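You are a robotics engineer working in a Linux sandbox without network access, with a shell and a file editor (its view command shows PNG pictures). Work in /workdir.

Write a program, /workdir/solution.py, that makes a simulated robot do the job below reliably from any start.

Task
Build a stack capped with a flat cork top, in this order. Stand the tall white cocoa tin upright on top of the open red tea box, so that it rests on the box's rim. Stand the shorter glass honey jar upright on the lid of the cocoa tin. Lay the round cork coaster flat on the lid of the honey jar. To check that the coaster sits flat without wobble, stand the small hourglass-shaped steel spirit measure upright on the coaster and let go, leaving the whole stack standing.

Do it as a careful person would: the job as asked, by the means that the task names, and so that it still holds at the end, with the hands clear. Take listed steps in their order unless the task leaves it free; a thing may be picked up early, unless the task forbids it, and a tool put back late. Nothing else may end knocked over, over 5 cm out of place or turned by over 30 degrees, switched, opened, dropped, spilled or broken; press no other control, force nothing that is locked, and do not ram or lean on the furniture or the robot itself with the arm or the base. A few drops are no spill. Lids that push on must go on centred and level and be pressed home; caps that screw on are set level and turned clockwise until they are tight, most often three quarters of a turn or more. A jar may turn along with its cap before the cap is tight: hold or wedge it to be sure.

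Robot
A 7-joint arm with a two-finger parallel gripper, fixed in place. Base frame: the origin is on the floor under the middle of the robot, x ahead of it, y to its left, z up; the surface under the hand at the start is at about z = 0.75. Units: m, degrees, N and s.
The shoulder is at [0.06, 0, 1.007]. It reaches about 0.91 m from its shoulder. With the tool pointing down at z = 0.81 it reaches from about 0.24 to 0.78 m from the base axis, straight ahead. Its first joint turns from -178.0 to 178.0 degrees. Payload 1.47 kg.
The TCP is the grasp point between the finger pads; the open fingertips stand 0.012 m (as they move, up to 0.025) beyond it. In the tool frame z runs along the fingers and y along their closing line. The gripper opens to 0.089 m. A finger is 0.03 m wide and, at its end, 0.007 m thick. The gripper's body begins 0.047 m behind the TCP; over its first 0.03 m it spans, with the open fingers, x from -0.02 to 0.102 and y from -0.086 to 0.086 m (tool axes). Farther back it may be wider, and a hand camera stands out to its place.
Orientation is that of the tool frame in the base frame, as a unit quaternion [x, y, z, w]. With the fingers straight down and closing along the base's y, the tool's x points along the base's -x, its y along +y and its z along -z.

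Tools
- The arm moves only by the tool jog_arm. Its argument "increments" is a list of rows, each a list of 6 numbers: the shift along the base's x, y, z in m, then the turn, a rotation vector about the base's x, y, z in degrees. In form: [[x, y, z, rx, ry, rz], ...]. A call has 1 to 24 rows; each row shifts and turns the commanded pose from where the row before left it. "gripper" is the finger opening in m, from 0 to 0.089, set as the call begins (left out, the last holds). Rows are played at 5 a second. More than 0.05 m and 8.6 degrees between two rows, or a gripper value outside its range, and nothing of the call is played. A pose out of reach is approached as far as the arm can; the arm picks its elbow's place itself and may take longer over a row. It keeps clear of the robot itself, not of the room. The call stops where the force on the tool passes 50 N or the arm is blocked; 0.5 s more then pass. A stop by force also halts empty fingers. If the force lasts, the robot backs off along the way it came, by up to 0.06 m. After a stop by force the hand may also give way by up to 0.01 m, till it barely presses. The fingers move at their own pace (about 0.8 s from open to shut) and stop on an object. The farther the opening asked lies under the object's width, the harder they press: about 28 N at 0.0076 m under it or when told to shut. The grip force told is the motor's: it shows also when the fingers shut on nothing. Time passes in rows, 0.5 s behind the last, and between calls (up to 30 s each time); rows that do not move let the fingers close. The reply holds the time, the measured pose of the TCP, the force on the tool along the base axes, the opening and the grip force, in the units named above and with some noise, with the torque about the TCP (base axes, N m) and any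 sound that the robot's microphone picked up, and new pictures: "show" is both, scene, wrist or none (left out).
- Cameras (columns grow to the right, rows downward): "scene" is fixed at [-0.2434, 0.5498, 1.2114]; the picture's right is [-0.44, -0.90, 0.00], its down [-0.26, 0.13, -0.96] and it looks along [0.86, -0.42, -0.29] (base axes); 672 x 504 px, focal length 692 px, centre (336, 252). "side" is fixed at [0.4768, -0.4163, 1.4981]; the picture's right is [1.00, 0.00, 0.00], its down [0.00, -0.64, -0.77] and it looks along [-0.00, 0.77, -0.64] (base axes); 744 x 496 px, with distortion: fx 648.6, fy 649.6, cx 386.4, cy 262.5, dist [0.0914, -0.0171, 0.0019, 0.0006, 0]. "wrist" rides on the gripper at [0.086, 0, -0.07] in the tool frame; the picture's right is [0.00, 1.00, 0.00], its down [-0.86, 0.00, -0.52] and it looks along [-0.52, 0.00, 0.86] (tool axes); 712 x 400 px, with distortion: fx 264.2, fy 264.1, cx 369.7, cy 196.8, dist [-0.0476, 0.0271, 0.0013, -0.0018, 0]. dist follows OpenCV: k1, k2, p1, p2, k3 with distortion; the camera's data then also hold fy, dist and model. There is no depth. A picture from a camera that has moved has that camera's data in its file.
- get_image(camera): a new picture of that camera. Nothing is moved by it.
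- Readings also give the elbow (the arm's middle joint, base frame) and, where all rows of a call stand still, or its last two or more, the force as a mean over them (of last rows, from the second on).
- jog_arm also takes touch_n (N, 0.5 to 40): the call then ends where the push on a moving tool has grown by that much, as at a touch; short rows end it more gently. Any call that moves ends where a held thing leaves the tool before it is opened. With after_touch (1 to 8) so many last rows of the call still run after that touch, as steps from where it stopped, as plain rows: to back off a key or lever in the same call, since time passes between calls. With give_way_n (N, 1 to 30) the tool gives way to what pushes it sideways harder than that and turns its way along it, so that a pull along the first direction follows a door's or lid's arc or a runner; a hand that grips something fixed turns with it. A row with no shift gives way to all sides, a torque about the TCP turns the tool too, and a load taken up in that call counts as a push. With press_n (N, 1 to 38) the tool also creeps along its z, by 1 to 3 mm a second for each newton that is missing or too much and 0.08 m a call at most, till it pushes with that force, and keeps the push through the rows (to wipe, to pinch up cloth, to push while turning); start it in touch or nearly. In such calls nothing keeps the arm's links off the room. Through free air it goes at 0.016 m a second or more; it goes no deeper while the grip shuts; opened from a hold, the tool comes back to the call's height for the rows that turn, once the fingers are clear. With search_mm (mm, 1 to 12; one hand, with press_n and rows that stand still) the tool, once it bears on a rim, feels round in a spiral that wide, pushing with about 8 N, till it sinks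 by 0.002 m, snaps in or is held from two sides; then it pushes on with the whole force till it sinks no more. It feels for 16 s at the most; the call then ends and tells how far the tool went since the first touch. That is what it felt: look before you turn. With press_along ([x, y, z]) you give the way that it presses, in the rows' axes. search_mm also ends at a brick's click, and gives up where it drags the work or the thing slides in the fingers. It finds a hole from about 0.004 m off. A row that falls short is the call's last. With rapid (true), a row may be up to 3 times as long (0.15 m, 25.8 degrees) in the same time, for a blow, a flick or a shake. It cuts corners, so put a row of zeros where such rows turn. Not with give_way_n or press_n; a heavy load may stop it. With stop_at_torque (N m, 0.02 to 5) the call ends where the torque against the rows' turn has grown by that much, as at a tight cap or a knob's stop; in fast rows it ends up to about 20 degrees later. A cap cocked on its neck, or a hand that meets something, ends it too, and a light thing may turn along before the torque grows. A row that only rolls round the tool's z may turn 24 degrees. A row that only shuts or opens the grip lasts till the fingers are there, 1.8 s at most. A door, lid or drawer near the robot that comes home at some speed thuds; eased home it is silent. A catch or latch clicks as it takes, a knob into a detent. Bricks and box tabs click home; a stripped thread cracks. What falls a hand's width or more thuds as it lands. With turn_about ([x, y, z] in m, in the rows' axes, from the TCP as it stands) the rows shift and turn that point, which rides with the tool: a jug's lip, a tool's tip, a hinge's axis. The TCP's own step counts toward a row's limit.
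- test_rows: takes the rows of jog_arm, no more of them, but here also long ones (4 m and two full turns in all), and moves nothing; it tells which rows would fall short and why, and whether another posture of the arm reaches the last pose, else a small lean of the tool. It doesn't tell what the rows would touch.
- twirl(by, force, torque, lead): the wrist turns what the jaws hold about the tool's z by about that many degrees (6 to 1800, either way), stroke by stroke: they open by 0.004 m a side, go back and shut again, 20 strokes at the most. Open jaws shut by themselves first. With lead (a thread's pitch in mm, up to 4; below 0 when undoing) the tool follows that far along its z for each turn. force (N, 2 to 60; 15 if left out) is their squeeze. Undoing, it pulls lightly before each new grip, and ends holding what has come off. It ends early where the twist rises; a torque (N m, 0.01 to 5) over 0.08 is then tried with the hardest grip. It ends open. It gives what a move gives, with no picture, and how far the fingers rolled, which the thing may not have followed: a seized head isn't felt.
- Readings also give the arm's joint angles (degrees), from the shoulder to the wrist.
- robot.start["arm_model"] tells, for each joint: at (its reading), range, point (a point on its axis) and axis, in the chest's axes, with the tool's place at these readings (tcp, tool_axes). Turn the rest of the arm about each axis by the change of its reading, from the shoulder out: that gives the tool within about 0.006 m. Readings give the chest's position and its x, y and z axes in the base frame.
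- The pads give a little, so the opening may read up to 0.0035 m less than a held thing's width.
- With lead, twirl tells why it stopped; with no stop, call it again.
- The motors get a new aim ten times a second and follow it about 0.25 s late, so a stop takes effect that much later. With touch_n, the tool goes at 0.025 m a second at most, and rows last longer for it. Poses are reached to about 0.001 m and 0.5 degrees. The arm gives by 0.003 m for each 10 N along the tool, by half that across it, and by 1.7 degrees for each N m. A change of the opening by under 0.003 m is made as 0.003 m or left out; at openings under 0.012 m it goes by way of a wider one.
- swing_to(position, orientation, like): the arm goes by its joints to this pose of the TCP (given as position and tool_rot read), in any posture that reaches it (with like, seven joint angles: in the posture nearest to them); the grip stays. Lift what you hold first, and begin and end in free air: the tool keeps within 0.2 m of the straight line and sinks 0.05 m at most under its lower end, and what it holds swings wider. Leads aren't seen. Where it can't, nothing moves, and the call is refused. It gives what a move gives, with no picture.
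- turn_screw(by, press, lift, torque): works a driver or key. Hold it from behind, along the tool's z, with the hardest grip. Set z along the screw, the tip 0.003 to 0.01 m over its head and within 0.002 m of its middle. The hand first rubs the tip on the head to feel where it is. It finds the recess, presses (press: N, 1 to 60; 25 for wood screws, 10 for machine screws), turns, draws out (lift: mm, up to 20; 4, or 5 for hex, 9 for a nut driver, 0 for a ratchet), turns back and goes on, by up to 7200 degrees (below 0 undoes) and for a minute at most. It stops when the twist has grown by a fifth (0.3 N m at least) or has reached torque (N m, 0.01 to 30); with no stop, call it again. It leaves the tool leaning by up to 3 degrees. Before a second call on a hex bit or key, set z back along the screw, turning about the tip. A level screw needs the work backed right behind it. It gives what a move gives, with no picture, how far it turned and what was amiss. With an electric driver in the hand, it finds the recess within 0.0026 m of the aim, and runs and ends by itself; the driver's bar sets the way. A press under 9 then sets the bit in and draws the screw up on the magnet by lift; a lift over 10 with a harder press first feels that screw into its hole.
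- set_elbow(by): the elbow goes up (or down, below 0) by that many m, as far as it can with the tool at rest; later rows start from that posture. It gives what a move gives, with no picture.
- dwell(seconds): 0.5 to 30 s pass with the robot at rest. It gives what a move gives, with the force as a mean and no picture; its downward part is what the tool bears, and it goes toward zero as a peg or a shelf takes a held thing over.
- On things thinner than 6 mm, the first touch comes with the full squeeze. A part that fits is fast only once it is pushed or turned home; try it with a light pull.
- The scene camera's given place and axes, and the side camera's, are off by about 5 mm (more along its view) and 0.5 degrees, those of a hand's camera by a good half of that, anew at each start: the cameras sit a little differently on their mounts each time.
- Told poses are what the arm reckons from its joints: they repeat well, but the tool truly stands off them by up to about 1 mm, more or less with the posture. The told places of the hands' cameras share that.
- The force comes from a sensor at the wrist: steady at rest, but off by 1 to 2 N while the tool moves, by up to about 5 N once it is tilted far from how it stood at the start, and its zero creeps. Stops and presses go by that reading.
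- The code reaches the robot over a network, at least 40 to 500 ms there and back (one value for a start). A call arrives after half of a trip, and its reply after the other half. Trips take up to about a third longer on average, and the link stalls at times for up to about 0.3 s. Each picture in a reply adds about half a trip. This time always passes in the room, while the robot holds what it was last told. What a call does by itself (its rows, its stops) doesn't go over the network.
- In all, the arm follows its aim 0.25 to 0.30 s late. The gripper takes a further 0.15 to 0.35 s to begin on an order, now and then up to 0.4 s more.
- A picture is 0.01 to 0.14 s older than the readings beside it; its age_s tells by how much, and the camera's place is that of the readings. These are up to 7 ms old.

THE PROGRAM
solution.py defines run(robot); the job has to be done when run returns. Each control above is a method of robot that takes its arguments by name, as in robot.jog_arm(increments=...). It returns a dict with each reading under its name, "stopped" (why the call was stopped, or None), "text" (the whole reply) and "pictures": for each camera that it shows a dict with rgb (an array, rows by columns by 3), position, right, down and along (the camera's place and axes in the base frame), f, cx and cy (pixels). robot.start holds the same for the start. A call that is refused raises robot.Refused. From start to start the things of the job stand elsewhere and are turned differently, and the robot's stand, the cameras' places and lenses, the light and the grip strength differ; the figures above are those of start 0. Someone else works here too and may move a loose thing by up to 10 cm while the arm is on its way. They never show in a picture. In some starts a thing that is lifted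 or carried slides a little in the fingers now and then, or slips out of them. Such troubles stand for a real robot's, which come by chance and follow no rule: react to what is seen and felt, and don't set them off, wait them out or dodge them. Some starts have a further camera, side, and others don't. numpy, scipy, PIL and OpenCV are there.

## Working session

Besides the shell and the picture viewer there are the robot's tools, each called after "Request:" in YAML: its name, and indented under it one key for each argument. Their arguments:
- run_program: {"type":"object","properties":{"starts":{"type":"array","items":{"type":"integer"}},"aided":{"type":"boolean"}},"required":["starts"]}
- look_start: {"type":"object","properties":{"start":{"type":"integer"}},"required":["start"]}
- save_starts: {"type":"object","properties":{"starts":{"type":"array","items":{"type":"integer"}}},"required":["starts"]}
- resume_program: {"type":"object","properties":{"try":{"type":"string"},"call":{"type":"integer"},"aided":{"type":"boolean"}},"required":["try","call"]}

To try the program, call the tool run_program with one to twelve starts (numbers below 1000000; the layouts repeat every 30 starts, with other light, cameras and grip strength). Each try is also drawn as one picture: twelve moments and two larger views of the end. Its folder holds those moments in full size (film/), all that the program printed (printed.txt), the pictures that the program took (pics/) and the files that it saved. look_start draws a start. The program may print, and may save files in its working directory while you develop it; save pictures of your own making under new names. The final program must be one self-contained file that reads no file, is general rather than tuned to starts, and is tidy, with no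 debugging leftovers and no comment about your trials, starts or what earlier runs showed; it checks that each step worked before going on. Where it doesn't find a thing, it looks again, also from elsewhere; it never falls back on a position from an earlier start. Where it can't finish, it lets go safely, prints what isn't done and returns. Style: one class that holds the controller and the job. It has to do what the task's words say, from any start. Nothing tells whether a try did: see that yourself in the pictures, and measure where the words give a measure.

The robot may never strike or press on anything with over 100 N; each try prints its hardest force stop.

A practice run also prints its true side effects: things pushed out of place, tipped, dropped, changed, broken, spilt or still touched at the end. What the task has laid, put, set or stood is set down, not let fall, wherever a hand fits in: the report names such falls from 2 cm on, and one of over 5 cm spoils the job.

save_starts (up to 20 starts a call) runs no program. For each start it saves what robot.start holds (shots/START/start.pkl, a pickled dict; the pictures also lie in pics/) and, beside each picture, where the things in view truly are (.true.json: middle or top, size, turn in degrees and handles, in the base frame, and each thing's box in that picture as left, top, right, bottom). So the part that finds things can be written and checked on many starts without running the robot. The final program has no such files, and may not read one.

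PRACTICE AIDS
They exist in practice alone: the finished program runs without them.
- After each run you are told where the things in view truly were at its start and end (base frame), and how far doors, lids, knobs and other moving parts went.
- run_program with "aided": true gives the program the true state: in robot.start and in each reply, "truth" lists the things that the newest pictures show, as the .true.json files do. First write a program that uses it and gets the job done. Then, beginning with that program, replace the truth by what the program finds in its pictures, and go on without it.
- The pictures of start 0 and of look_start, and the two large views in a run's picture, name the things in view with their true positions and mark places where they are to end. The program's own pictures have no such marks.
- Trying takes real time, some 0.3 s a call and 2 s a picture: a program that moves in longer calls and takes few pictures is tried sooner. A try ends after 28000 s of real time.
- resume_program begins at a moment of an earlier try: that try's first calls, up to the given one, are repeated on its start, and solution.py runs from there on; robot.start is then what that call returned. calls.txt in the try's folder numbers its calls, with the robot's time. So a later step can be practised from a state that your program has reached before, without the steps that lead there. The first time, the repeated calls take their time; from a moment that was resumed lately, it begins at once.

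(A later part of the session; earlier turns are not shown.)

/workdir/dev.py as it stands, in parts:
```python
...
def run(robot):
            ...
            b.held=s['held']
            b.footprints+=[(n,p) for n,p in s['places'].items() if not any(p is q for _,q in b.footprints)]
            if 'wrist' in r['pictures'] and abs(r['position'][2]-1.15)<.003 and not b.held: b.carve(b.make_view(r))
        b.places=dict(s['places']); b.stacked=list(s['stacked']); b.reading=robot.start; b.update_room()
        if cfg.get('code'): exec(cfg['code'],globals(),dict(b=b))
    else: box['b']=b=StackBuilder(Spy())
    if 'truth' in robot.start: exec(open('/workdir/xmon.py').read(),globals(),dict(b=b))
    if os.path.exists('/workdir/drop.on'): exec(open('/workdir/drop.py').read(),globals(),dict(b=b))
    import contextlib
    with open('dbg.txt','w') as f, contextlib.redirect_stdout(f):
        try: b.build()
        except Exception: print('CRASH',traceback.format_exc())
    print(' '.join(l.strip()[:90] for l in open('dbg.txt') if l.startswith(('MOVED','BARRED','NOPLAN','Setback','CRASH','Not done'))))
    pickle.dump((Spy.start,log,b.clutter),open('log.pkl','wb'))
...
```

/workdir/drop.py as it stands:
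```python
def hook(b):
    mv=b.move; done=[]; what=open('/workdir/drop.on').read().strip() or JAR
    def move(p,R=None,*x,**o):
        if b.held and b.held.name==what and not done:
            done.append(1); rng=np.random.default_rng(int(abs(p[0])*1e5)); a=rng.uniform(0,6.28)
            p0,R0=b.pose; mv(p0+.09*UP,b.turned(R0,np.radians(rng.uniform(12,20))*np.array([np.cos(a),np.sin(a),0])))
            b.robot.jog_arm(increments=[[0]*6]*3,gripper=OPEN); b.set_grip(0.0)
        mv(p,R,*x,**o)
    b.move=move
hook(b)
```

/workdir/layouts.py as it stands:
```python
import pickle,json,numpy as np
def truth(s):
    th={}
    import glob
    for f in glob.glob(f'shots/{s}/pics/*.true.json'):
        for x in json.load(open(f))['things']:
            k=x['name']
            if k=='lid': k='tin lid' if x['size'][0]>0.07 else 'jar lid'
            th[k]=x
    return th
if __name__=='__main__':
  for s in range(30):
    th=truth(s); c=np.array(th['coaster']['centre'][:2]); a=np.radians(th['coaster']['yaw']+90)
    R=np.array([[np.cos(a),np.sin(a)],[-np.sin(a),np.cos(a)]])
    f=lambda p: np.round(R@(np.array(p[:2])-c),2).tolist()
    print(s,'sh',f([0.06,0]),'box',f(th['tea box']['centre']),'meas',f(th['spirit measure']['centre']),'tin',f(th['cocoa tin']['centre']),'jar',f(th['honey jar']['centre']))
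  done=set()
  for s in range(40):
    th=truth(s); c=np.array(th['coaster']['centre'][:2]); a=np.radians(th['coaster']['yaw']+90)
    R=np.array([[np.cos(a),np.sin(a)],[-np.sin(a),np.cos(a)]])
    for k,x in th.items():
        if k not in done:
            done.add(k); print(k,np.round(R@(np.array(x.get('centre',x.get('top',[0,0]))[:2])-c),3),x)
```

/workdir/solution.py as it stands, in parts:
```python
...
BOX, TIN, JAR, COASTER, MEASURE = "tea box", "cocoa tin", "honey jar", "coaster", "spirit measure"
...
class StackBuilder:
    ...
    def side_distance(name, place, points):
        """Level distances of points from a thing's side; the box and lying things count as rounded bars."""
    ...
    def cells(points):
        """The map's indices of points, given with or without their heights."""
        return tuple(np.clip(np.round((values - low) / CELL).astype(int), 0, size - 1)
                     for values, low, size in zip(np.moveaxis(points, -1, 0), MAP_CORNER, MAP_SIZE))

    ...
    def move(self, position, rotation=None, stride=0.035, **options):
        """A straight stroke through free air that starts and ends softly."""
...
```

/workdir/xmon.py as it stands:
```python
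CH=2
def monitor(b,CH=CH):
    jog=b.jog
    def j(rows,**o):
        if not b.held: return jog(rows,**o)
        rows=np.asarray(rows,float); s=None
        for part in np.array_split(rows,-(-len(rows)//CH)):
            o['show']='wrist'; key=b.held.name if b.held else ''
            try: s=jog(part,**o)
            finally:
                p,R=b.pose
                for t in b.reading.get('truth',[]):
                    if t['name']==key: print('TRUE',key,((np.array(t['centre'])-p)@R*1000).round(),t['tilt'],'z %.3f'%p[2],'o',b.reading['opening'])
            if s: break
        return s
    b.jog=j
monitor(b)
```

```bash
cd /workdir && grep -v "^PEAKS\|^SPOT\|^TRAVEL" runs/039_start85/dbg.txt | cut -c1-210 | grep -B8 -A3 -m1 "^Setback"; grep "FALLEN\|NOTE fallen" runs/039_start85/dbg.txt | head; for f in $(grep -l "slipped out" runs/0{1,2,3}*/dbg.txt | grep -v "^runs/03[01237]_\|^runs/036"); do echo $f $(grep -m1 "slipped out" $f | cut -c10-28) $(grep -m1 -B1 "held thing left" $f | sed 's/.* t \([0-9.]*\) \(\[[^]]*\]\).*/\1 \2/' | tr '\n' ' ') $(grep -c "fallen" $f) $(tail -1 $f | cut -c1-20); done
```

```text
  #51 jog_a 1 {'show': 'wrist'} t 113.7 [0.7212, 0.2022, 0.8781] [ 19  31  -2 106  -2   9   4] F [0.0, 0.0, -0.2] T [-0.01, -0.01, 0.0] o 0.0888  
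NOTE honey jar [0.7633 0.2136 0.849  0.    ] t 113.7
 honey jar 0.0002205890920042341
  #52 jog_a 2 {'touch_n': 4} t 115.2 [0.7229, 0.2027, 0.878] [ 19  31  -2 105  -2   9   4] F [0.0, 0.1, -0.2] T [-0.02, 0.0, 0.0] o 0.0888  
  #53 jog_a 24 {'touch_n': 4} t 120.9 [0.7627, 0.214, 0.8167] [18 45 -2 93 -2  7  4] F [-0.2, 0.6, -0.3] T [-0.07, -0.04, -0.05] o 0.0888  
  #54 jog_a 4 {'gripper': 0.0} t 123.1 [0.7628, 0.2132, 0.8166] [18 45 -1 93 -2  7  4] F [-0.5, 0.6, -0.2] T [-0.08, -0.04, -0.03] o 0.0688  
  #55 jog_a 16 {} t 126.1 [0.7623, 0.2136, 0.9548] [18 32 -1 90 -2 23  4] F [0.1, 0.5, -0.2] T [-0.05, 0.0, -0.04] o 0.0 stopped in row 9: the held thing left the tool; the commanded pose is now the measured on
  #56 dwell 0 {} t 127.9 [0.7623, 0.2136, 0.9548] [18 32 -1 90 -2 23  4] F [0.2, 0.5, -0.4] T [-0.06, 0.0, -0.03] o 0.0  
Setback: the honey jar slipped out of the fingers.
  #57 jog_a 4 {'gripper': 0.089} t 130.5 [0.7624, 0.2137, 0.9549] [18 32 -1 90 -2 23  4] F [0.2, 0.4, -0.1] T [-0.05, 0.03, -0.03] o 0.0888  
  #58 swing 0 {} t 132.6 [0.3232, 0.3866, 1.1569] [ 55 -17   0 110   2  67  -5] F [0.4, 0.2, -0.1] T [-0.02, 0.08, 0.02] o 0.0888  
  #59 jog_a 1 {'show': 'wrist'} t 133.6 [0.3239, 0.3862, 1.157] [ 55 -17   0 110   2  67  -5] F [0.0, 0.3, -0.1] T [-0.04, 0.02, 0.0] o 0.0888  
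FALLEN fallen honey jar [0.7894 0.1358 0.82   5.111 ] 0.57
FALLEN fallen honey jar [0.7894 0.1358 0.82   5.036 ] 0.64
NOTE fallen honey jar [0.7894 0.1358 0.82   5.036 ] t 190.4
FALLEN fallen honey jar [0.7894 0.1358 0.82   5.036 ] 0.65
NOTE fallen honey jar [0.7894 0.1358 0.82   5.036 ] t 192.8
FALLEN fallen honey jar [0.7884 0.1358 0.82   5.036 ] 0.6
NOTE fallen honey jar [0.7884 0.1358 0.82   5.036 ] t 203.5
FALLEN fallen honey jar [0.7884 0.1358 0.82   5.036 ] 0.62
NOTE fallen honey jar [0.7884 0.1358 0.82   5.036 ] t 211.8
FALLEN fallen honey jar [0.7884 0.1352 0.82   5.036 ] 0.63
runs/011_start0/dbg.txt the spirit measure 212.4 [0.4007, 0.3633, 0.8291] 215.5 [0.4004, 0.3627, 0.9604] 0 Not done: spirit mea
runs/013_start14/dbg.txt the spirit measure 179.9 [0.2248, 0.3355, 0.8306] 182.5 [0.2245, 0.3352, 0.9696] 0 Not done: spirit mea
runs/013_start17/dbg.txt the spirit measure 176.2 [0.2874, 0.3791, 0.8287] 180.7 [0.2867, 0.3791, 1.1652] 0
runs/013_start4/dbg.txt the honey jar slipp 92.6 [0.5733, 0.1929, 0.8193] 95.8 [0.5734, 0.1929, 1.0008] 0 Not done: honey jar
runs/015_start17/dbg.txt RuntimeError(f"the TRUE spirit measure [ 2. -0. 32.] 0 z 1.014 o 0.0425 186.3 [0.2861, 0.3764, 1.1357] 0
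runs/016_start17/dbg.txt RuntimeError(f"the TRUE spirit measure [-32. -1. 96.] 97 z 0.853 o 0.0286 183.3 [0.2879, 0.3793, 0.8582] 0
runs/017_start17/dbg.txt the spirit measure TRUE spirit measure [-19. -0. 63.] 1 z 0.888 o 0.0422 203.7 [0.2864, 0.3793, 1.0137] 0 Not done: spirit mea
runs/017_start4/dbg.txt the spirit measure TRUE spirit measure [ 3. -0. 36.] 0 z 1.017 o 0.0417 208.3 [0.132, 0.5062, 1.1393] 0
runs/019_start18/dbg.txt the spirit measure 0 Not done: spirit mea
runs/019_start19/dbg.txt the spirit measure 0 Not done: spirit mea
runs/019_start22/dbg.txt the spirit measure 0 Not done: spirit mea
runs/019_start25/dbg.txt the spirit measure 0
runs/019_start27/dbg.txt the spirit measure 0
runs/019_start29/dbg.txt the spirit measure 0 Not done: spirit mea
runs/021_start49/dbg.txt the coaster slipped 160.6 [0.3907, 0.4739, 0.8387] 163.8 [0.3902, 0.4743, 1.0425] 0 Not done: stacking t
runs/021_start51/dbg.txt the honey jar slipp 115.2 [0.5289, 0.302, 0.8075] 117.9 [0.5283, 0.303, 0.9629] 0 Not done: stacking t
runs/025_start49/dbg.txt RuntimeError(f"the TRUE coaster [ 2. 1. 68.] 13 z 0.946 o 0.006 170.5 [0.3907, 0.4736, 0.9907] 0
runs/027_start51/dbg.txt the honey jar slipp 0 The stack stands.
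runs/027_start52/dbg.txt the honey jar slipp 190.9 [0.6081, 0.1483, 0.7855] 193.0 [0.6077, 0.1485, 0.8565] 4 The stack stands.
runs/027_start53/dbg.txt the honey jar slipp 0 The stack stands.
runs/027_start54/dbg.txt the honey jar slipp 0 The stack stands.
runs/027_start55/dbg.txt the honey jar slipp 3 Not done: stacking t
runs/027_start56/dbg.txt the honey jar slipp 10 Not done: stacking t
runs/027_start57/dbg.txt the honey jar slipp 7 The stack stands.
runs/027_start58/dbg.txt the honey jar slipp 4 The stack stands.
runs/028_start45/dbg.txt the honey jar slipp 10 Not done: stacking t
runs/028_start52/dbg.txt the honey jar slipp 4 Not done: stacking t
runs/028_start55/dbg.txt the honey jar slipp 4 Not done: stacking t
runs/028_start56/dbg.txt the honey jar slipp 4 Not done: stacking t
runs/028_start57/dbg.txt the honey jar slipp 0 The stack stands.
runs/028_start59/dbg.txt the honey jar slipp 4 Not done: stacking t
runs/028_start60/dbg.txt the honey jar slipp 4 Not done: stacking t
runs/028_start61/dbg.txt the honey jar slipp 3 Not done: stacking t
runs/034_start64/dbg.txt the cocoa tin slipp 77.9 [0.5852, -0.1051, 0.8589] 80.4 [0.5852, -0.1045, 0.9602] 0 The stack stands.
runs/034_start70/dbg.txt the cocoa tin slipp 66.2 [0.5973, 0.0121, 0.9762] 69.0 [0.541, 0.138, 0.9749] 0 Not done: stacking t
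runs/034_start72/dbg.txt the honey jar slipp 111.2 [0.727, 0.4472, 0.8168] 113.7 [0.7273, 0.4467, 0.9495] 0 The stack stands.
runs/038_start81/dbg.txt the honey jar slipp 113.8 [0.5273, 0.3034, 0.8094] 116.1 [0.5271, 0.3034, 0.9086] 0 The stack stands.
runs/039_start82/dbg.txt the cocoa tin slipp 68.8 [0.631, -0.0281, 0.858] 71.0 [0.6312, -0.0279, 0.9379] 0 The stack stands.
runs/039_start85/dbg.txt the honey jar slipp 123.1 [0.7628, 0.2132, 0.8166] 126.1 [0.7623, 0.2136, 0.9548] 19 Not done: stacking t
```

View /workdir/runs/039_start85/film.png

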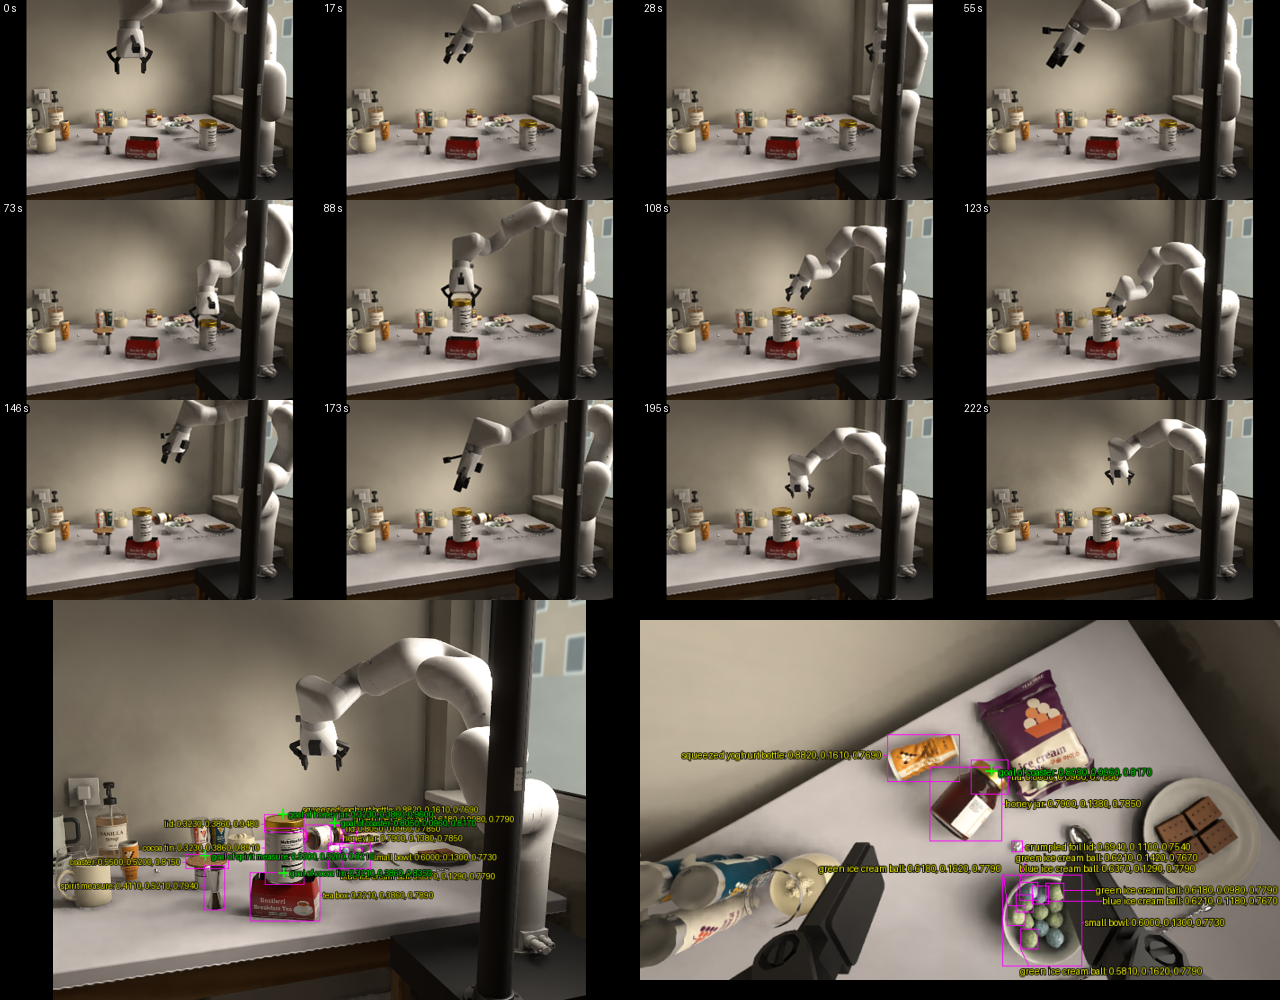

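```bash
cd /workdir && grep -H "^MOVED" runs/*/dbg.txt | grep -v fallen | cut -c1-120 | tail -30; ls -d runs/*/dbg.txt | wc -l; grep -v "^PEAKS\|^SPOT" runs/039_start91/dbg.txt | cut -c1-160 | grep -B8 -A6 BARRED; grep -h "SURVEY" runs/039*/dbg.txt | awk '{print $2}' | uniq | tr '\n' ' '
```

```text
runs/021_start49/dbg.txt:MOVED coaster None
runs/021_start51/dbg.txt:MOVED honey jar None
runs/030_start52/dbg.txt:MOVED honey jar 0.0294010466200838
133
  #13 swing 0 {} t 21.1 [0.2945, -0.2606, 1.0618] [-66 -27  12 127  10  78  -8] F [-0.1, 0.1, 0.1] T [-0.01, -0.01, 0.0] o 0.0888  
REFUSED
TRAVEL 41 0.19 0.019 [-78. -50.  20. 130.  23.  77. -21.]
  #14 swing 0 {} t 22.4 [0.2757, -0.294, 1.1686] [-82 -37  14 122  21  77 -16] F [0.0, 0.7, -0.4] T [-0.12, -0.03, -0.04] o 0.0888  
REFUSED
TRAVEL 84 0.26 0.019 [-78. -50.  20. 130.  23.  77. -21.]
  #15 swing 0 {} t 23.6 [0.2338, -0.256, 1.0949] [-89 -41  14 132  25  85 -14] F [-0.2, 0.3, -0.1] T [-0.05, -0.03, -0.01] o 0.0888  
REFUSED
BARRED
TRAVEL 0 0.0 0.048 [ -67.  -17.   18.  101. -172.  -73.  172.]
  #16 swing 0 {} t 25.5 [0.1931, -0.4288, 1.2486] [-82 -35  14 124 -26  46  34] F [0.4, 0.9, 0.7] T [-0.02, -0.02, 0.0] o 0.0888  
  #17 swing 0 {} t 27.3 [0.368, -0.408, 1.3874] [-77 -29  15 116 -74   6  79] F [0.0, 1.5, 0.5] T [0.04, 0.02, -0.05] o 0.0888  
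  #18 swing 0 {} t 29.0 [0.4685, -0.2678, 1.2743] [ -73  -23   17  110 -121  -33  124] F [-0.6, 1.1, -0.8] T [-0.13, -0.12, -0.11] o 0.0888  
  #19 swing 0 {} t 30.8 [0.3052, -0.2214, 1.1496] [ -69  -16   18  101 -171  -73  171] F [-0.3, 0.4, -0.1] T [-0.05, -0.05, -0.01] o 0.0888  
  #20 jog_a 1 {'show': 'wrist'} t 31.6 [0.3055, -0.2211, 1.1497] [ -69  -16   19  101 -171  -73  171] F [-0.2, 0.6, -0.3] T [-0.09, -0.04, -0.02] o 0.0888  
11 8 11 9 12 10 15 12 
```

```bash
cd /workdir && cat > t37.py <<'E'
import glob,re,numpy as np
from layouts import truth
T={s:truth(s) for s in range(30)}; n=0
for f in sorted(glob.glob('runs/*/dbg.txt')):
    s=int(f.split('start')[1].split('/')[0]); L=open(f).read()
    if 'SURVEY' not in L: continue
    n+=1; seen=set()
    for q in re.finditer(r'NOTE (.*?) \[(.*?)\] t ([\d.]+)',L):
        if q[1] not in T[s%30]: continue
        p=np.array(q[2].split(),float); t=T[s%30][q[1]]['centre']
        onstack=p[2]>{'tea box':2,'cocoa tin':.9,'honey jar':.9,'coaster':.9,'spirit measure':.9}[q[1]]
        d=np.linalg.norm(p[:2]-t[:2])
        if not onstack and d>0.012 and q[1] not in seen:
            seen.add(q[1]); print(f,q[1],round(d,3),q[3],'after setback' if 'Setback' in L[:q.start()] else '')
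print(n)
E
python3 t37.py
```

```text
runs/019_start18/dbg.txt spirit measure 0.013 248.2 after setback
runs/019_start19/dbg.txt spirit measure 0.021 268.0 after setback
runs/019_start24/dbg.txt spirit measure 0.019 262.1 after setback
runs/019_start28/dbg.txt spirit measure 0.413 23.2 
runs/019_start29/dbg.txt spirit measure 0.02 261.7 after setback
runs/021_start42/dbg.txt tea box 0.019 66.4 
runs/021_start48/dbg.txt tea box 0.042 69.4 
runs/021_start49/dbg.txt coaster 0.121 232.0 after setback
runs/027_start51/dbg.txt honey jar 0.015 167.5 after setback
runs/027_start52/dbg.txt honey jar 0.098 238.6 after setback
runs/027_start53/dbg.txt honey jar 0.019 143.9 after setback
runs/027_start54/dbg.txt honey jar 0.021 155.1 after setback
runs/028_start57/dbg.txt honey jar 0.014 149.4 after setback
runs/030_start52/dbg.txt honey jar 0.164 268.2 after setback
runs/037_start41/dbg.txt cocoa tin 0.023 126.5 after setback
runs/037_start46/dbg.txt cocoa tin 0.02 128.4 after setback
runs/037_start53/dbg.txt cocoa tin 0.035 112.3 after setback
runs/037_start63/dbg.txt cocoa tin 0.027 122.2 after setback
runs/038_start85/dbg.txt tea box 0.782 613.2 after setback
118
```

```bash
cd /workdir && cat > move.py <<'E'
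def hook(b):
    sv=b.survey; rng=np.random.default_rng(int(abs(b.reading['position'][0])*1e5)+int(b.reading['joint angles'][0]*10)%1000)
    def shift(name):
        for _ in range(50):
            a=rng.uniform(0,6.28); p=b.places[name]+rng.uniform(.05,.1)*np.array([np.cos(a),np.sin(a),0,0])+[0,0,0,rng.uniform(-.5,.5)*(name==BOX)]
            if b.room_distance[b.cells(np.r_[p[:2],.77])]>.06 and all(b.side_distance(o,q,p)>.07 for o,q in b.places.items() if o!=name) and np.hypot(*p[:2])<.82 and b.table[b.cells(p[:2])]:
                print('FAKE',name,(p-b.places[name]).round(3)); b.places[name]=p; return
    st=b.stack
    def stack(name):
        if name not in done:
            done.append(name); shift(name)
            if name==TIN: shift(BOX)
        st(name)
    done=[]; b.stack=stack
hook(b)
E
python3 - <<'E'
s=open('/workdir/dev.py').read()
s=s.replace("    import contextlib\n","    if os.path.exists('/workdir/move.on'): exec(open('/workdir/move.py').read(),globals(),dict(b=b))\n    import contextlib\n")
open('/workdir/dev.py','w').write(s)
E
python3 dev.py; touch move.on; grep -c move.on solution.py; grep "tea box" runs/021_start4[28]/dbg.txt | cut -c1-130 | head -20
```

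```text
1
runs/021_start42/dbg.txt:PEAKS tea box [0.7, 0.49, 0.48, 0.43]
runs/021_start42/dbg.txt:SURVEY 11 tea box [0.4077 0.2654 0.828  1.6805] [0.92 0.97 1.  ]
runs/021_start42/dbg.txt:NOTE tea box [0.4077 0.2654 0.828  1.6805] t 35.2
runs/021_start42/dbg.txt:SPOT tea box [-1.5 -1.4  0.  -3.6] 24 0.75 
runs/021_start42/dbg.txt:PEAKS tea box [0.4, 0.25]
runs/021_start42/dbg.txt:SPOT tea box [  -4.  -130.     0.   675.6] 47 0.0 searched
runs/021_start42/dbg.txt:SPOT tea box [  17.8   -0.8    0.  -121.1] 43 0.58 searched
runs/021_start42/dbg.txt:NOTE tea box [0.4255 0.2645 0.828  1.5595] t 66.4
runs/021_start42/dbg.txt:SPOT tea box [ -7.3   0.5  -0.  -32.9] 18 0.94 
runs/021_start42/dbg.txt:PEAKS tea box [0.34]
runs/021_start42/dbg.txt:SPOT tea box [ -17.8 -131.8   -0.   794.3] 41 0.39 searched
runs/021_start42/dbg.txt:SPOT tea box [0. 0. 0. 0.] 64 0.09 
runs/021_start42/dbg.txt:PEAKS tea box [0.8, 0.51, 0.5]
runs/021_start42/dbg.txt:SPOT tea box [-17.8  -3.4   0.  121.4] 64 0.94 searched
runs/021_start42/dbg.txt:SPOT tea box [-82.  -74.    0.  796.7] 64 0.06 searched
runs/021_start42/dbg.txt:NOTE tea box [0.4078 0.2612 0.828  1.6809] t 71.7
runs/021_start42/dbg.txt:SPOT tea box [-1.6  3.5  0.  -5.4] 22 0.86 
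runs/021_start42/dbg.txt:PEAKS tea box [0.41, 0.25]
runs/021_start42/dbg.txt:SPOT tea box [  -3.1 -131.1    0.   670.6] 48 0.38 searched
runs/021_start42/dbg.txt:SPOT tea box [ 20.1   6.5   0.  147.6] 44 0.52 searched
```

Request:
run_program:
  starts: [62,65,67,69,71,74,77,79,80,83]

```text
start 62: the program ran to its end; ended at 421 s after 227 calls; force stops 0; side effects: none; picture: runs/040_start62/film.png
truly, at the start (base frame, m): cocoa tin middle [0.475, 0.174, 0.813], turned 144.0 degrees; tea box middle [0.342, 0.204, 0.789], turned 30.0 degrees; honey jar middle [0.528, 0.279, 0.798], turned 96.0 degrees; lid middle [0.475, 0.174, 0.87], turned 144.0 degrees; coaster middle [0.481, 0.438, 0.815], turned -45.0 degrees; lid middle [0.528, 0.279, 0.842], turned 96.0 degrees; spirit measure middle [0.155, 0.482, 0.794], turned 14.0 degrees; paper straw middle [0.136, 0.745, 0.858], turned -39.0 degrees; paper straw middle [0.081, 0.76, 0.858], turned -170.0 degrees; paper straw middle [0.142, 0.756, 0.858], turned -5.0 degrees
truly, at the end (base frame, m): cocoa tin middle [0.341, 0.205, 0.891], turned 143.0 degrees; tea box middle [0.342, 0.204, 0.789], turned 30.0 degrees; honey jar middle [0.341, 0.207, 1.005], turned 114.0 degrees; lid middle [0.341, 0.205, 0.948], turned 143.0 degrees; coaster middle [0.452, 0.522, 0.753], turned -45.0 degrees; lid middle [0.341, 0.207, 1.049], turned 114.0 degrees; spirit measure middle [0.155, 0.482, 0.794], turned 14.0 degrees
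truly, parts that move: dial turns from 0 (shut) to 355 (open) degrees: 0 at the start, 0 to 0 on the way, 0 at the end; syrup pump slides from 0 (shut) to 13 (open) mm: -0 at the start, -0 to -0 on the way, -0 at the end
MOVED cocoa tin 0.09698906185872685 MOVED honey jar 0.06262697983845313 Setback: the honey jar slipped out of the fingers. Setback: the honey jar slipped out of the fingers. MOVED coaster None NOPLAN 0.3 NOPLAN 0.11 NOPLAN 0.05 Setback: no grip brings the coaster onto the stack. NOPLAN 0.3 NOPLAN 0.11 NOPLAN 0.05 Setback: no grip brings the coaster onto the stack. NOPLAN 0.3 NOPLAN 0.11 NOPLAN 0.05 Setback: no grip brings the coaster onto the stack. NOPLAN 0.3 NOPLAN 0.11 NOPLAN 0.05 Setback: no grip brings the coaster onto the stack. Not done: stacking the coaster, the spirit measure.

start 65: the program ran to its end; ended at 300 s after 140 calls; force stops 0; side effects: none; picture: runs/040_start65/film.png
truly, at the start (base frame, m): cocoa tin middle [0.389, -0.219, 0.813], turned 174.0 degrees; tea box middle [0.349, 0.109, 0.789], turned 13.0 degrees; honey jar middle [0.763, 0.014, 0.798], turned 64.0 degrees; lid middle [0.389, -0.219, 0.87], turned 174.0 degrees; coaster middle [0.6, 0.27, 0.815], turned -90.0 degrees; lid middle [0.763, 0.014, 0.842], turned 64.0 degrees; spirit measure middle [0.338, 0.228, 0.794], turned -12.0 degrees; bar spoon middle [0.525, -0.21, 0.754], turned 88.0 degrees; blue ice cream ball middle [0.613, -0.12, 0.779], turned -10.0 degrees; green ice cream ball middle [0.631, -0.088, 0.779], turned -50.0 degrees
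truly, at the end (base frame, m): cocoa tin middle [0.35, 0.111, 0.891], turned -146.0 degrees; tea box middle [0.349, 0.109, 0.789], turned 13.0 degrees; honey jar middle [0.35, 0.111, 1.005], turned 141.0 degrees; lid middle [0.35, 0.111, 0.948], turned -146.0 degrees; coaster middle [0.35, 0.112, 1.059], turned -110.0 degrees; lid middle [0.35, 0.111, 1.049], turned 141.0 degrees; spirit measure middle [0.349, 0.113, 1.106], turned -3.0 degrees
truly, parts that move: window handle turns from 0 (shut) to 90 (open) degrees: 0 at the start, 0 to 0 on the way, 0 at the end; dial turns from 0 (shut) to 355 (open) degrees: 0 at the start, 0 to 0 on the way, 0 at the end
BARRED MOVED cocoa tin 0.09405005904517678 MOVED honey jar 0.051284827830615 MOVED coaster 0.06835986731218766 MOVED spirit measure 0.09440196508992484

start 67: the program ran to its end; ended at 271 s after 135 calls; force stops 0; side effects: none; picture: runs/040_start67/film.png
truly, at the start (base frame, m): cocoa tin middle [0.479, 0.074, 0.813], turned -114.0 degrees; tea box middle [0.463, 0.267, 0.789], turned -124.0 degrees; honey jar middle [0.701, 0.359, 0.798], turned 110.0 degrees; lid middle [0.479, 0.074, 0.87], turned -114.0 degrees; coaster middle [0.481, 0.438, 0.815], turned -45.0 degrees; lid middle [0.701, 0.359, 0.842], turned 110.0 degrees; spirit measure middle [0.113, 0.468, 0.794], turned -107.0 degrees; dial middle [0.481, 0.438, 0.798], turned to 0.0 degrees (shut 0.0, open 355.0); kitchen timer middle [0.481, 0.438, 0.767], turned -45.0 degrees; mug middle [0.265, 0.612, 0.797], turned 155.0 degrees
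truly, at the end (base frame, m): cocoa tin middle [0.463, 0.268, 0.891], turned -114.0 degrees; tea box middle [0.463, 0.267, 0.789], turned -124.0 degrees; honey jar middle [0.465, 0.267, 1.005], turned 110.0 degrees; lid middle [0.463, 0.268, 0.948], turned -114.0 degrees; coaster middle [0.462, 0.265, 1.059], turned -86.0 degrees; lid middle [0.465, 0.267, 1.049], turned 110.0 degrees; spirit measure middle [0.462, 0.258, 1.106], turned -175.0 degrees
truly, parts that move: dial turns from 0 (shut) to 355 (open) degrees: 0 at the start, 0 to 0 on the way, 0 at the end; window handle turns from 0 (shut) to 90 (open) degrees: 0 at the start, 0 to 0 on the way, 0 at the end; syrup pump slides from 0 (shut) to 13 (open) mm: -0 at the start, -0 to -0 on the way, -0 at the end; kitchen scale tare button slides from 0 (shut) to 2 (open) mm: -0 at the start, -0 to -0 on the way, -0 at the end
MOVED cocoa tin 0.09274631676975102 MOVED honey jar 0.07872500411943065 MOVED coaster 0.05376300458055376 MOVED spirit measure 0.06104842214933851

start 69: the program ran to its end; ended at 297 s after 129 calls; force stops 0; side effects: none; picture: runs/040_start69/film.png
truly, at the start (base frame, m): cocoa tin middle [0.52, 0.177, 0.813], turned -165.0 degrees; tea box middle [0.315, 0.344, 0.789], turned -12.0 degrees; honey jar middle [0.713, 0.464, 0.798], turned 176.0 degrees; lid middle [0.52, 0.177, 0.87], turned -165.0 degrees; coaster middle [0.481, 0.509, 0.815], turned -45.0 degrees; lid middle [0.713, 0.464, 0.842], turned 176.0 degrees; spirit measure middle [0.195, 0.591, 0.794], turned 102.0 degrees
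truly, at the end (base frame, m): cocoa tin middle [0.313, 0.347, 0.891], turned -165.0 degrees; tea box middle [0.315, 0.344, 0.789], turned -12.0 degrees; honey jar middle [0.314, 0.347, 1.005], turned 176.0 degrees; lid middle [0.313, 0.347, 0.948], turned -165.0 degrees; coaster middle [0.315, 0.348, 1.059], turned -45.0 degrees; lid middle [0.314, 0.347, 1.049], turned 176.0 degrees; spirit measure middle [0.312, 0.347, 1.106], turned 66.0 degrees
truly, parts that move: dial turns from 0 (shut) to 355 (open) degrees: 0 at the start, 0 to 0 on the way, 0 at the end; syrup pump slides from 0 (shut) to 13 (open) mm: -0 at the start, -0 to -0 on the way, -0 at the end
MOVED cocoa tin 0.09791509913483183 MOVED honey jar 0.06477044376831408 MOVED coaster 0.06953132727519742 MOVED spirit measure 0.08980582855123093

start 71: the program ran to its end; ended at 296 s after 127 calls; force stops 0; side effects: none; picture: runs/040_start71/film.png
truly, at the start (base frame, m): cocoa tin middle [0.571, 0.082, 0.813], turned 108.0 degrees; tea box middle [0.49, 0.319, 0.789], turned 118.0 degrees; honey jar middle [0.684, 0.36, 0.798], turned -116.0 degrees; lid middle [0.571, 0.082, 0.87], turned 108.0 degrees; coaster middle [0.551, 0.439, 0.815], turned -45.0 degrees; lid middle [0.684, 0.36, 0.842], turned -116.0 degrees; spirit measure middle [0.322, 0.373, 0.794], turned -18.0 degrees; mug middle [0.336, 0.612, 0.797], turned 155.0 degrees; dial middle [0.551, 0.439, 0.798], turned to 0.0 degrees (shut 0.0, open 355.0); kitchen timer middle [0.551, 0.439, 0.767], turned -45.0 degrees; tall glass middle [0.275, 0.7, 0.825], turned -45.0 degrees; opened yoghurt bottle middle [0.505, 0.647, 0.799], turned 125.0 degrees; paper straw middle [0.206, 0.745, 0.858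], turned -39.0 degrees
truly, at the end (base frame, m): cocoa tin middle [0.489, 0.319, 0.891], turned 108.0 degrees; tea box middle [0.49, 0.319, 0.789], turned 118.0 degrees; honey jar middle [0.492, 0.318, 1.005], turned -116.0 degrees; lid middle [0.489, 0.319, 0.948], turned 108.0 degrees; coaster middle [0.496, 0.316, 1.059], turned -45.0 degrees; lid middle [0.492, 0.318, 1.049], turned -116.0 degrees; spirit measure middle [0.493, 0.317, 1.106], turned -22.0 degrees; dial middle [0.551, 0.439, 0.798], turned to 0.0 degrees (shut 0.0, open 355.0); kitchen timer middle [0.551, 0.439, 0.767], turned -45.0 degrees
truly, parts that move: dial turns from 0 (shut) to 355 (open) degrees: 0 at the start, 0 to 0 on the way, 0 at the end; syrup pump slides from 0 (shut) to 13 (open) mm: -0 at the start, -0 to -0 on the way, -0 at the end; kitchen scale tare button slides from 0 (shut) to 2 (open) mm: -0 at the start, -0 to -0 on the way, -0 at the end
MOVED honey jar 0.07056423080913642 MOVED coaster 0.08977720505015126 MOVED spirit measure 0.0918722650328299

start 74: the program ran to its end; ended at 311 s after 125 calls; force stops 0; side effects: none; picture: runs/040_start74/film.png
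truly, at the start (base frame, m): cocoa tin middle [0.477, 0.255, 0.813], turned 169.0 degrees; tea box middle [0.403, 0.387, 0.789], turned 8.0 degrees; honey jar middle [0.682, 0.511, 0.798], turned -150.0 degrees; lid middle [0.477, 0.255, 0.87], turned 169.0 degrees; coaster middle [0.481, 0.509, 0.815], turned -45.0 degrees; lid middle [0.682, 0.511, 0.842], turned -150.0 degrees; spirit measure middle [0.225, 0.335, 0.794], turned -60.0 degrees; dial middle [0.481, 0.509, 0.798], turned to 0.0 degrees (shut 0.0, open 355.0); kitchen timer middle [0.481, 0.509, 0.767], turned -45.0 degrees; mug middle [0.265, 0.682, 0.797], turned 155.0 degrees
truly, at the end (base frame, m): cocoa tin middle [0.403, 0.389, 0.891], turned 169.0 degrees; tea box middle [0.403, 0.387, 0.789], turned 8.0 degrees; honey jar middle [0.403, 0.391, 1.005], turned 150.0 degrees; lid middle [0.403, 0.389, 0.948], turned 169.0 degrees; coaster middle [0.401, 0.392, 1.059], turned -45.0 degrees; lid middle [0.403, 0.391, 1.049], turned 150.0 degrees; spirit measure middle [0.402, 0.393, 1.106], turned -40.0 degrees; dial middle [0.481, 0.509, 0.798], turned to 0.0 degrees (shut 0.0, open 355.0); kitchen timer middle [0.481, 0.509, 0.767], turned -45.0 degrees
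truly, parts that move: dial turns from 0 (shut) to 355 (open) degrees: 0 at the start, 0 to 0 on the way, 0 at the end; syrup pump slides from 0 (shut) to 13 (open) mm: -0 at the start, -0 to -0 on the way, -0 at the end
MOVED cocoa tin 0.09648797293067436 MOVED honey jar 0.05817863692534977 MOVED coaster 0.0778992181035849 MOVED spirit measure 0.06786565615239123

start 77: the program ran to its end; ended at 274 s after 130 calls; force stops 0; side effects: none; picture: runs/040_start77/film.png
truly, at the start (base frame, m): cocoa tin middle [0.379, 0.167, 0.813], turned 54.0 degrees; tea box middle [0.514, 0.205, 0.789], turned 112.0 degrees; honey jar middle [0.655, 0.429, 0.798], turned 32.0 degrees; lid middle [0.379, 0.167, 0.87], turned 54.0 degrees; coaster middle [0.445, 0.474, 0.815], turned -45.0 degrees; lid middle [0.655, 0.429, 0.842], turned 32.0 degrees; spirit measure middle [0.287, 0.378, 0.794], turned -87.0 degrees
truly, at the end (base frame, m): cocoa tin middle [0.515, 0.205, 0.891], turned 54.0 degrees; tea box middle [0.514, 0.205, 0.789], turned 112.0 degrees; honey jar middle [0.514, 0.203, 1.005], turned 32.0 degrees; lid middle [0.515, 0.205, 0.948], turned 54.0 degrees; coaster middle [0.517, 0.207, 1.059], turned -45.0 degrees; lid middle [0.514, 0.203, 1.05], turned 32.0 degrees; spirit measure middle [0.511, 0.213, 1.106], turned -81.0 degrees; dial middle [0.445, 0.474, 0.798], turned to 0.1 degrees (shut 0.0, open 355.0)
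truly, parts that move: dial turns from 0 (shut) to 355 (open) degrees: 0 at the start, 0 to 0.1 on the way, 0.1 at the end; syrup pump slides from 0 (shut) to 13 (open) mm: -0 at the start, -0 to -0 on the way, -0 at the end; window handle turns from 0 (shut) to 90 (open) degrees: 0 at the start, 0 to 0 on the way, 0 at the end
MOVED cocoa tin 0.09854799850399555 MOVED honey jar 0.05841456806994295 MOVED coaster 0.05417499927154167 MOVED spirit measure 0.06030824564390665

start 79: the program ran to its end; ended at 268 s after 129 calls; force stops 0; side effects: none; picture: runs/040_start79/film.png
truly, at the start (base frame, m): cocoa tin middle [0.59, 0.085, 0.813], turned -152.0 degrees; tea box middle [0.408, 0.108, 0.789], turned -156.0 degrees; honey jar middle [0.581, 0.253, 0.798], turned -176.0 degrees; lid middle [0.59, 0.085, 0.87], turned -152.0 degrees; coaster middle [0.445, 0.474, 0.815], turned -45.0 degrees; lid middle [0.581, 0.253, 0.842], turned -176.0 degrees; spirit measure middle [0.103, 0.397, 0.794], turned -34.0 degrees
truly, at the end (base frame, m): cocoa tin middle [0.409, 0.109, 0.891], turned -152.0 degrees; tea box middle [0.408, 0.108, 0.789], turned -156.0 degrees; honey jar middle [0.41, 0.109, 1.005], turned -176.0 degrees; lid middle [0.409, 0.109, 0.948], turned -152.0 degrees; coaster middle [0.41, 0.109, 1.059], turned -106.0 degrees; lid middle [0.41, 0.109, 1.049], turned -176.0 degrees; spirit measure middle [0.409, 0.109, 1.106], turned -73.0 degrees
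truly, parts that move: dial turns from 0 (shut) to 355 (open) degrees: 0 at the start, 0 to 0 on the way, 0 at the end
MOVED cocoa tin 0.08960596012066235 MOVED honey jar 0.05038848146552638 MOVED coaster 0.07869592513271209 MOVED spirit measure 0.05153780314352703

start 80: the program ran to its end; ended at 291 s after 135 calls; force stops 0; side effects: none; picture: runs/040_start80/film.png
truly, at the start (base frame, m): cocoa tin middle [0.614, -0.025, 0.813], turned 23.0 degrees; tea box middle [0.501, 0.186, 0.789], turned -149.0 degrees; honey jar middle [0.611, 0.354, 0.798], turned -15.0 degrees; lid middle [0.614, -0.025, 0.87], turned 23.0 degrees; coaster middle [0.481, 0.439, 0.815], turned -45.0 degrees; lid middle [0.611, 0.354, 0.842], turned -15.0 degrees; spirit measure middle [0.162, 0.458, 0.794], turned -146.0 degrees
truly, at the end (base frame, m): cocoa tin middle [0.503, 0.187, 0.891], turned 23.0 degrees; tea box middle [0.501, 0.186, 0.789], turned -149.0 degrees; honey jar middle [0.504, 0.188, 1.005], turned -15.0 degrees; lid middle [0.503, 0.187, 0.948], turned 23.0 degrees; coaster middle [0.502, 0.189, 1.059], turned -105.0 degrees; lid middle [0.504, 0.188, 1.049], turned -15.0 degrees; spirit measure middle [0.502, 0.192, 1.106], turned 146.0 degrees
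truly, parts that move: dial turns from 0 (shut) to 355 (open) degrees: 0 at the start, 0 to 0 on the way, 0 at the end; syrup pump slides from 0 (shut) to 13 (open) mm: -0 at the start, -0 to -0 on the way, -0 at the end
MOVED cocoa tin 0.09536731600327569 MOVED honey jar 0.06197935254212368 MOVED coaster 0.09363739255091795 MOVED spirit measure 0.09069959691132382

start 83: the program ran to its end; ended at 270 s after 136 calls; force stops 0; side effects: none; picture: runs/040_start83/film.png
truly, at the start (base frame, m): cocoa tin middle [0.683, 0.123, 0.813], turned 69.0 degrees; tea box middle [0.457, 0.27, 0.789], turned 122.0 degrees; honey jar middle [0.563, 0.174, 0.798], turned -152.0 degrees; lid middle [0.683, 0.123, 0.87], turned 69.0 degrees; coaster middle [0.551, 0.509, 0.815], turned -45.0 degrees; lid middle [0.563, 0.174, 0.842], turned -152.0 degrees; spirit measure middle [0.352, 0.509, 0.794], turned -44.0 degrees; dial middle [0.551, 0.509, 0.798], turned to 0.0 degrees (shut 0.0, open 355.0); kitchen timer middle [0.551, 0.509, 0.767], turned -45.0 degrees
truly, at the end (base frame, m): cocoa tin middle [0.457, 0.264, 0.891], turned 69.0 degrees; tea box middle [0.457, 0.27, 0.789], turned 122.0 degrees; honey jar middle [0.458, 0.263, 1.005], turned -160.0 degrees; lid middle [0.457, 0.264, 0.948], turned 69.0 degrees; coaster middle [0.461, 0.262, 1.059], turned -44.0 degrees; lid middle [0.458, 0.263, 1.049], turned -160.0 degrees; spirit measure middle [0.459, 0.264, 1.106], turned -51.0 degrees
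truly, parts that move: dial turns from 0 (shut) to 355 (open) degrees: 0 at the start, 0 to 0 on the way, 0 at the end; syrup pump slides from 0 (shut) to 13 (open) mm: -0 at the start, -0 to -0 on the way, -0 at the end
MOVED cocoa tin 0.09825430486404763 MOVED honey jar 0.0677362572510656 MOVED coaster 0.05496912892016097 MOVED spirit measure 0.060331285721306145
```

```bash
cd /workdir && rm move.on; grep -v "^PEAKS\|^SPOT\|^TRAVEL" runs/040_start62/dbg.txt | cut -c1-200 > /tmp/a.txt; grep -B7 -A1 "^Setback: the honey" /tmp/a.txt; grep -n "NOTE\|PLAN\|FALLEN" /tmp/a.txt | sed -n 14,50p | cut -c1-110
```

```text
NOTE honey jar [ 0.5286  0.2785  0.8489 -0.    ] t 119.1
 honey jar 0.0001920660099376705
  #60 jog_a 2 {'touch_n': 4} t 120.4 [0.528, 0.2783, 0.8846] [ 30  19   1 106   0  55  46] F [0.3, 0.1, 0.1] T [-0.03, 0.04, 0.0] o 0.0887  
  #61 jog_a 24 {'touch_n': 4} t 126.0 [0.5285, 0.2788, 0.8083] [ 30  26   1 110  -1  44  46] F [0.3, 0.0, 0.2] T [0.0, 0.03, -0.01] o 0.0887  
  #62 jog_a 4 {'gripper': 0.0} t 128.1 [0.5286, 0.2785, 0.8085] [ 30  26   1 110  -1  44  46] F [0.0, -0.5, 0.0] T [0.01, -0.01, -0.02] o 0.0688  
  #63 jog_a 16 {} t 130.7 [0.528, 0.2785, 0.9522] [ 29  15   2 101   0  64  46] F [-0.2, 0.1, 0.6] T [-0.01, -0.03, 0.0] o 0.0412 stopped in row 9: the held thing left the tool; the commanded pose is 
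  #64 dwell 0 {} t 132.4 [0.528, 0.2786, 0.9523] [ 29  15   2 101   0  64  46] F [0.2, -0.1, 0.2] T [0.01, 0.02, -0.01] o 0.0  
Setback: the honey jar slipped out of the fingers.
  #65 jog_a 4 {'gripper': 0.089} t 134.9 [0.528, 0.2786, 0.9523] [ 29  15   2 101   0  64  46] F [0.2, -0.1, 0.2] T [0.01, 0.03, -0.01] o 0.0887  
--
  #110 swing 0 {} t 206.9 [0.534, 0.3567, 0.9102] [ 34  26   4  91  -2  62 -58] F [-0.3, -0.1, 0.5] T [0.02, -0.06, -0.01] o 0.0887  
  #111 jog_a 9 {'touch_n': 4} t 209.9 [0.5326, 0.3564, 0.86] [ 34  30   4  95  -2  56 -58] F [-0.7, -0.2, 0.4] T [0.03, -0.11, 0.0] o 0.0887  
  #112 jog_a 2 {'touch_n': 4} t 211.0 [0.5333, 0.357, 0.8602] [ 34  30   4  95  -2  56 -58] F [-0.2, -0.6, 0.1] T [0.09, -0.04, 0.0] o 0.0887  
  #113 jog_a 24 {'touch_n': 4} t 216.5 [0.5326, 0.3572, 0.7849] [ 34  36   4  97  -3  46 -57] F [-0.5, -0.1, -0.4] T [0.02, -0.07, 0.0] o 0.0887  
  #114 jog_a 4 {'gripper': 0.0} t 218.7 [0.5328, 0.3573, 0.785] [ 34  36   4  97  -3  46 -57] F [-0.2, 0.1, -0.4] T [0.01, -0.05, -0.03] o 0.0688  
  #115 jog_a 6 {} t 220.6 [0.5325, 0.3576, 0.8651] [ 33  29   5  95  -3  56 -57] F [-0.1, -0.1, -0.1] T [0.02, -0.03, -0.01] o 0.0453 stopped in row 6: the held thing left the tool; the commanded pose
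  #116 dwell 0 {} t 222.3 [0.5326, 0.3578, 0.8646] [ 33  29   5  95  -3  56 -57] F [-0.2, -0.4, -0.1] T [0.05, -0.03, -0.01] o 0.0  
Setback: the honey jar slipped out of the fingers.
  #117 jog_a 4 {'gripper': 0.089} t 224.8 [0.5326, 0.3578, 0.8646] [ 33  29   5  95  -3  56 -57] F [-0.1, -0.5, 0.0] T [0.07, -0.03, -0.01] o 0.0887  
82:NOTE honey jar [0.5291 0.279  0.849  0.    ] t 110.2
84:PLAN honey jar cost 0.06 0.06 0 0 0 [ 30.  26.   1. 110.  -1.  44.  46.]
88:NOTE honey jar [ 0.5288  0.2786  0.849  -0.    ] t 115.0
92:NOTE honey jar [ 0.5286  0.2785  0.8489 -0.    ] t 119.1
103:NOTE cocoa tin [0.3423 0.2058 0.957  0.5194] t 137.8
141:FALLEN fallen honey jar [0.5324 0.3609 0.82   1.6708] 0.64
144:FALLEN fallen honey jar [0.5334 0.3593 0.82   1.6708] 0.66
145:NOTE fallen honey jar [0.5334 0.3593 0.82   1.6708] t 199.5
148:FALLEN fallen honey jar [0.5328 0.3593 0.82   1.6858] 0.66
149:NOTE fallen honey jar [0.5328 0.3593 0.82   1.6858] t 201.8
151:PLAN fallen honey jar cost 8.42 2.42 0 0 0 [ 35.  36.   3.  98.  -2.  46. -58.]
165:NOTE cocoa tin [0.3409 0.2065 0.957  0.5194] t 229.0
203:FALLEN fallen honey jar [0.5054 0.3499 0.82   1.7308] 0.57
206:FALLEN fallen honey jar [0.5048 0.3483 0.82   1.7158] 0.56
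207:NOTE fallen honey jar [0.5048 0.3483 0.82   1.7158] t 295.0
210:FALLEN fallen honey jar [0.5048 0.3483 0.82   1.7158] 0.56
211:NOTE fallen honey jar [0.5048 0.3483 0.82   1.7158] t 297.2
213:PLAN fallen honey jar cost 8.17 2.17 0 0 0 [ 36.  31.   2. 106.  -1.  43. -60.]
232:NOTE honey jar [0.3404 0.2061 1.056  0.5194] t 336.3
234:PLAN coaster cost 2.07 2.01 0 78 0 [ 14.  49.   7.  95.  87.  71. -52.]
275:NOTE coaster [ 0.4529  0.5229  0.756  -0.    ] t 403.7
276:NOPLAN 0.3
277:NOPLAN 0.11
278:NOPLAN 0.05
284:NOTE honey jar [0.3413 0.2072 1.0559 0.5194] t 411.9
285:NOPLAN 0.3
286:NOPLAN 0.11
287:NOPLAN 0.05
292:NOTE honey jar [0.3411 0.2073 1.0559 0.5194] t 416.5
293:NOPLAN 0.3
294:NOPLAN 0.11
295:NOPLAN 0.05
300:NOTE honey jar [0.3412 0.2073 1.0559 0.5194] t 421.1
301:NOPLAN 0.3
302:NOPLAN 0.11
303:NOPLAN 0.05
```

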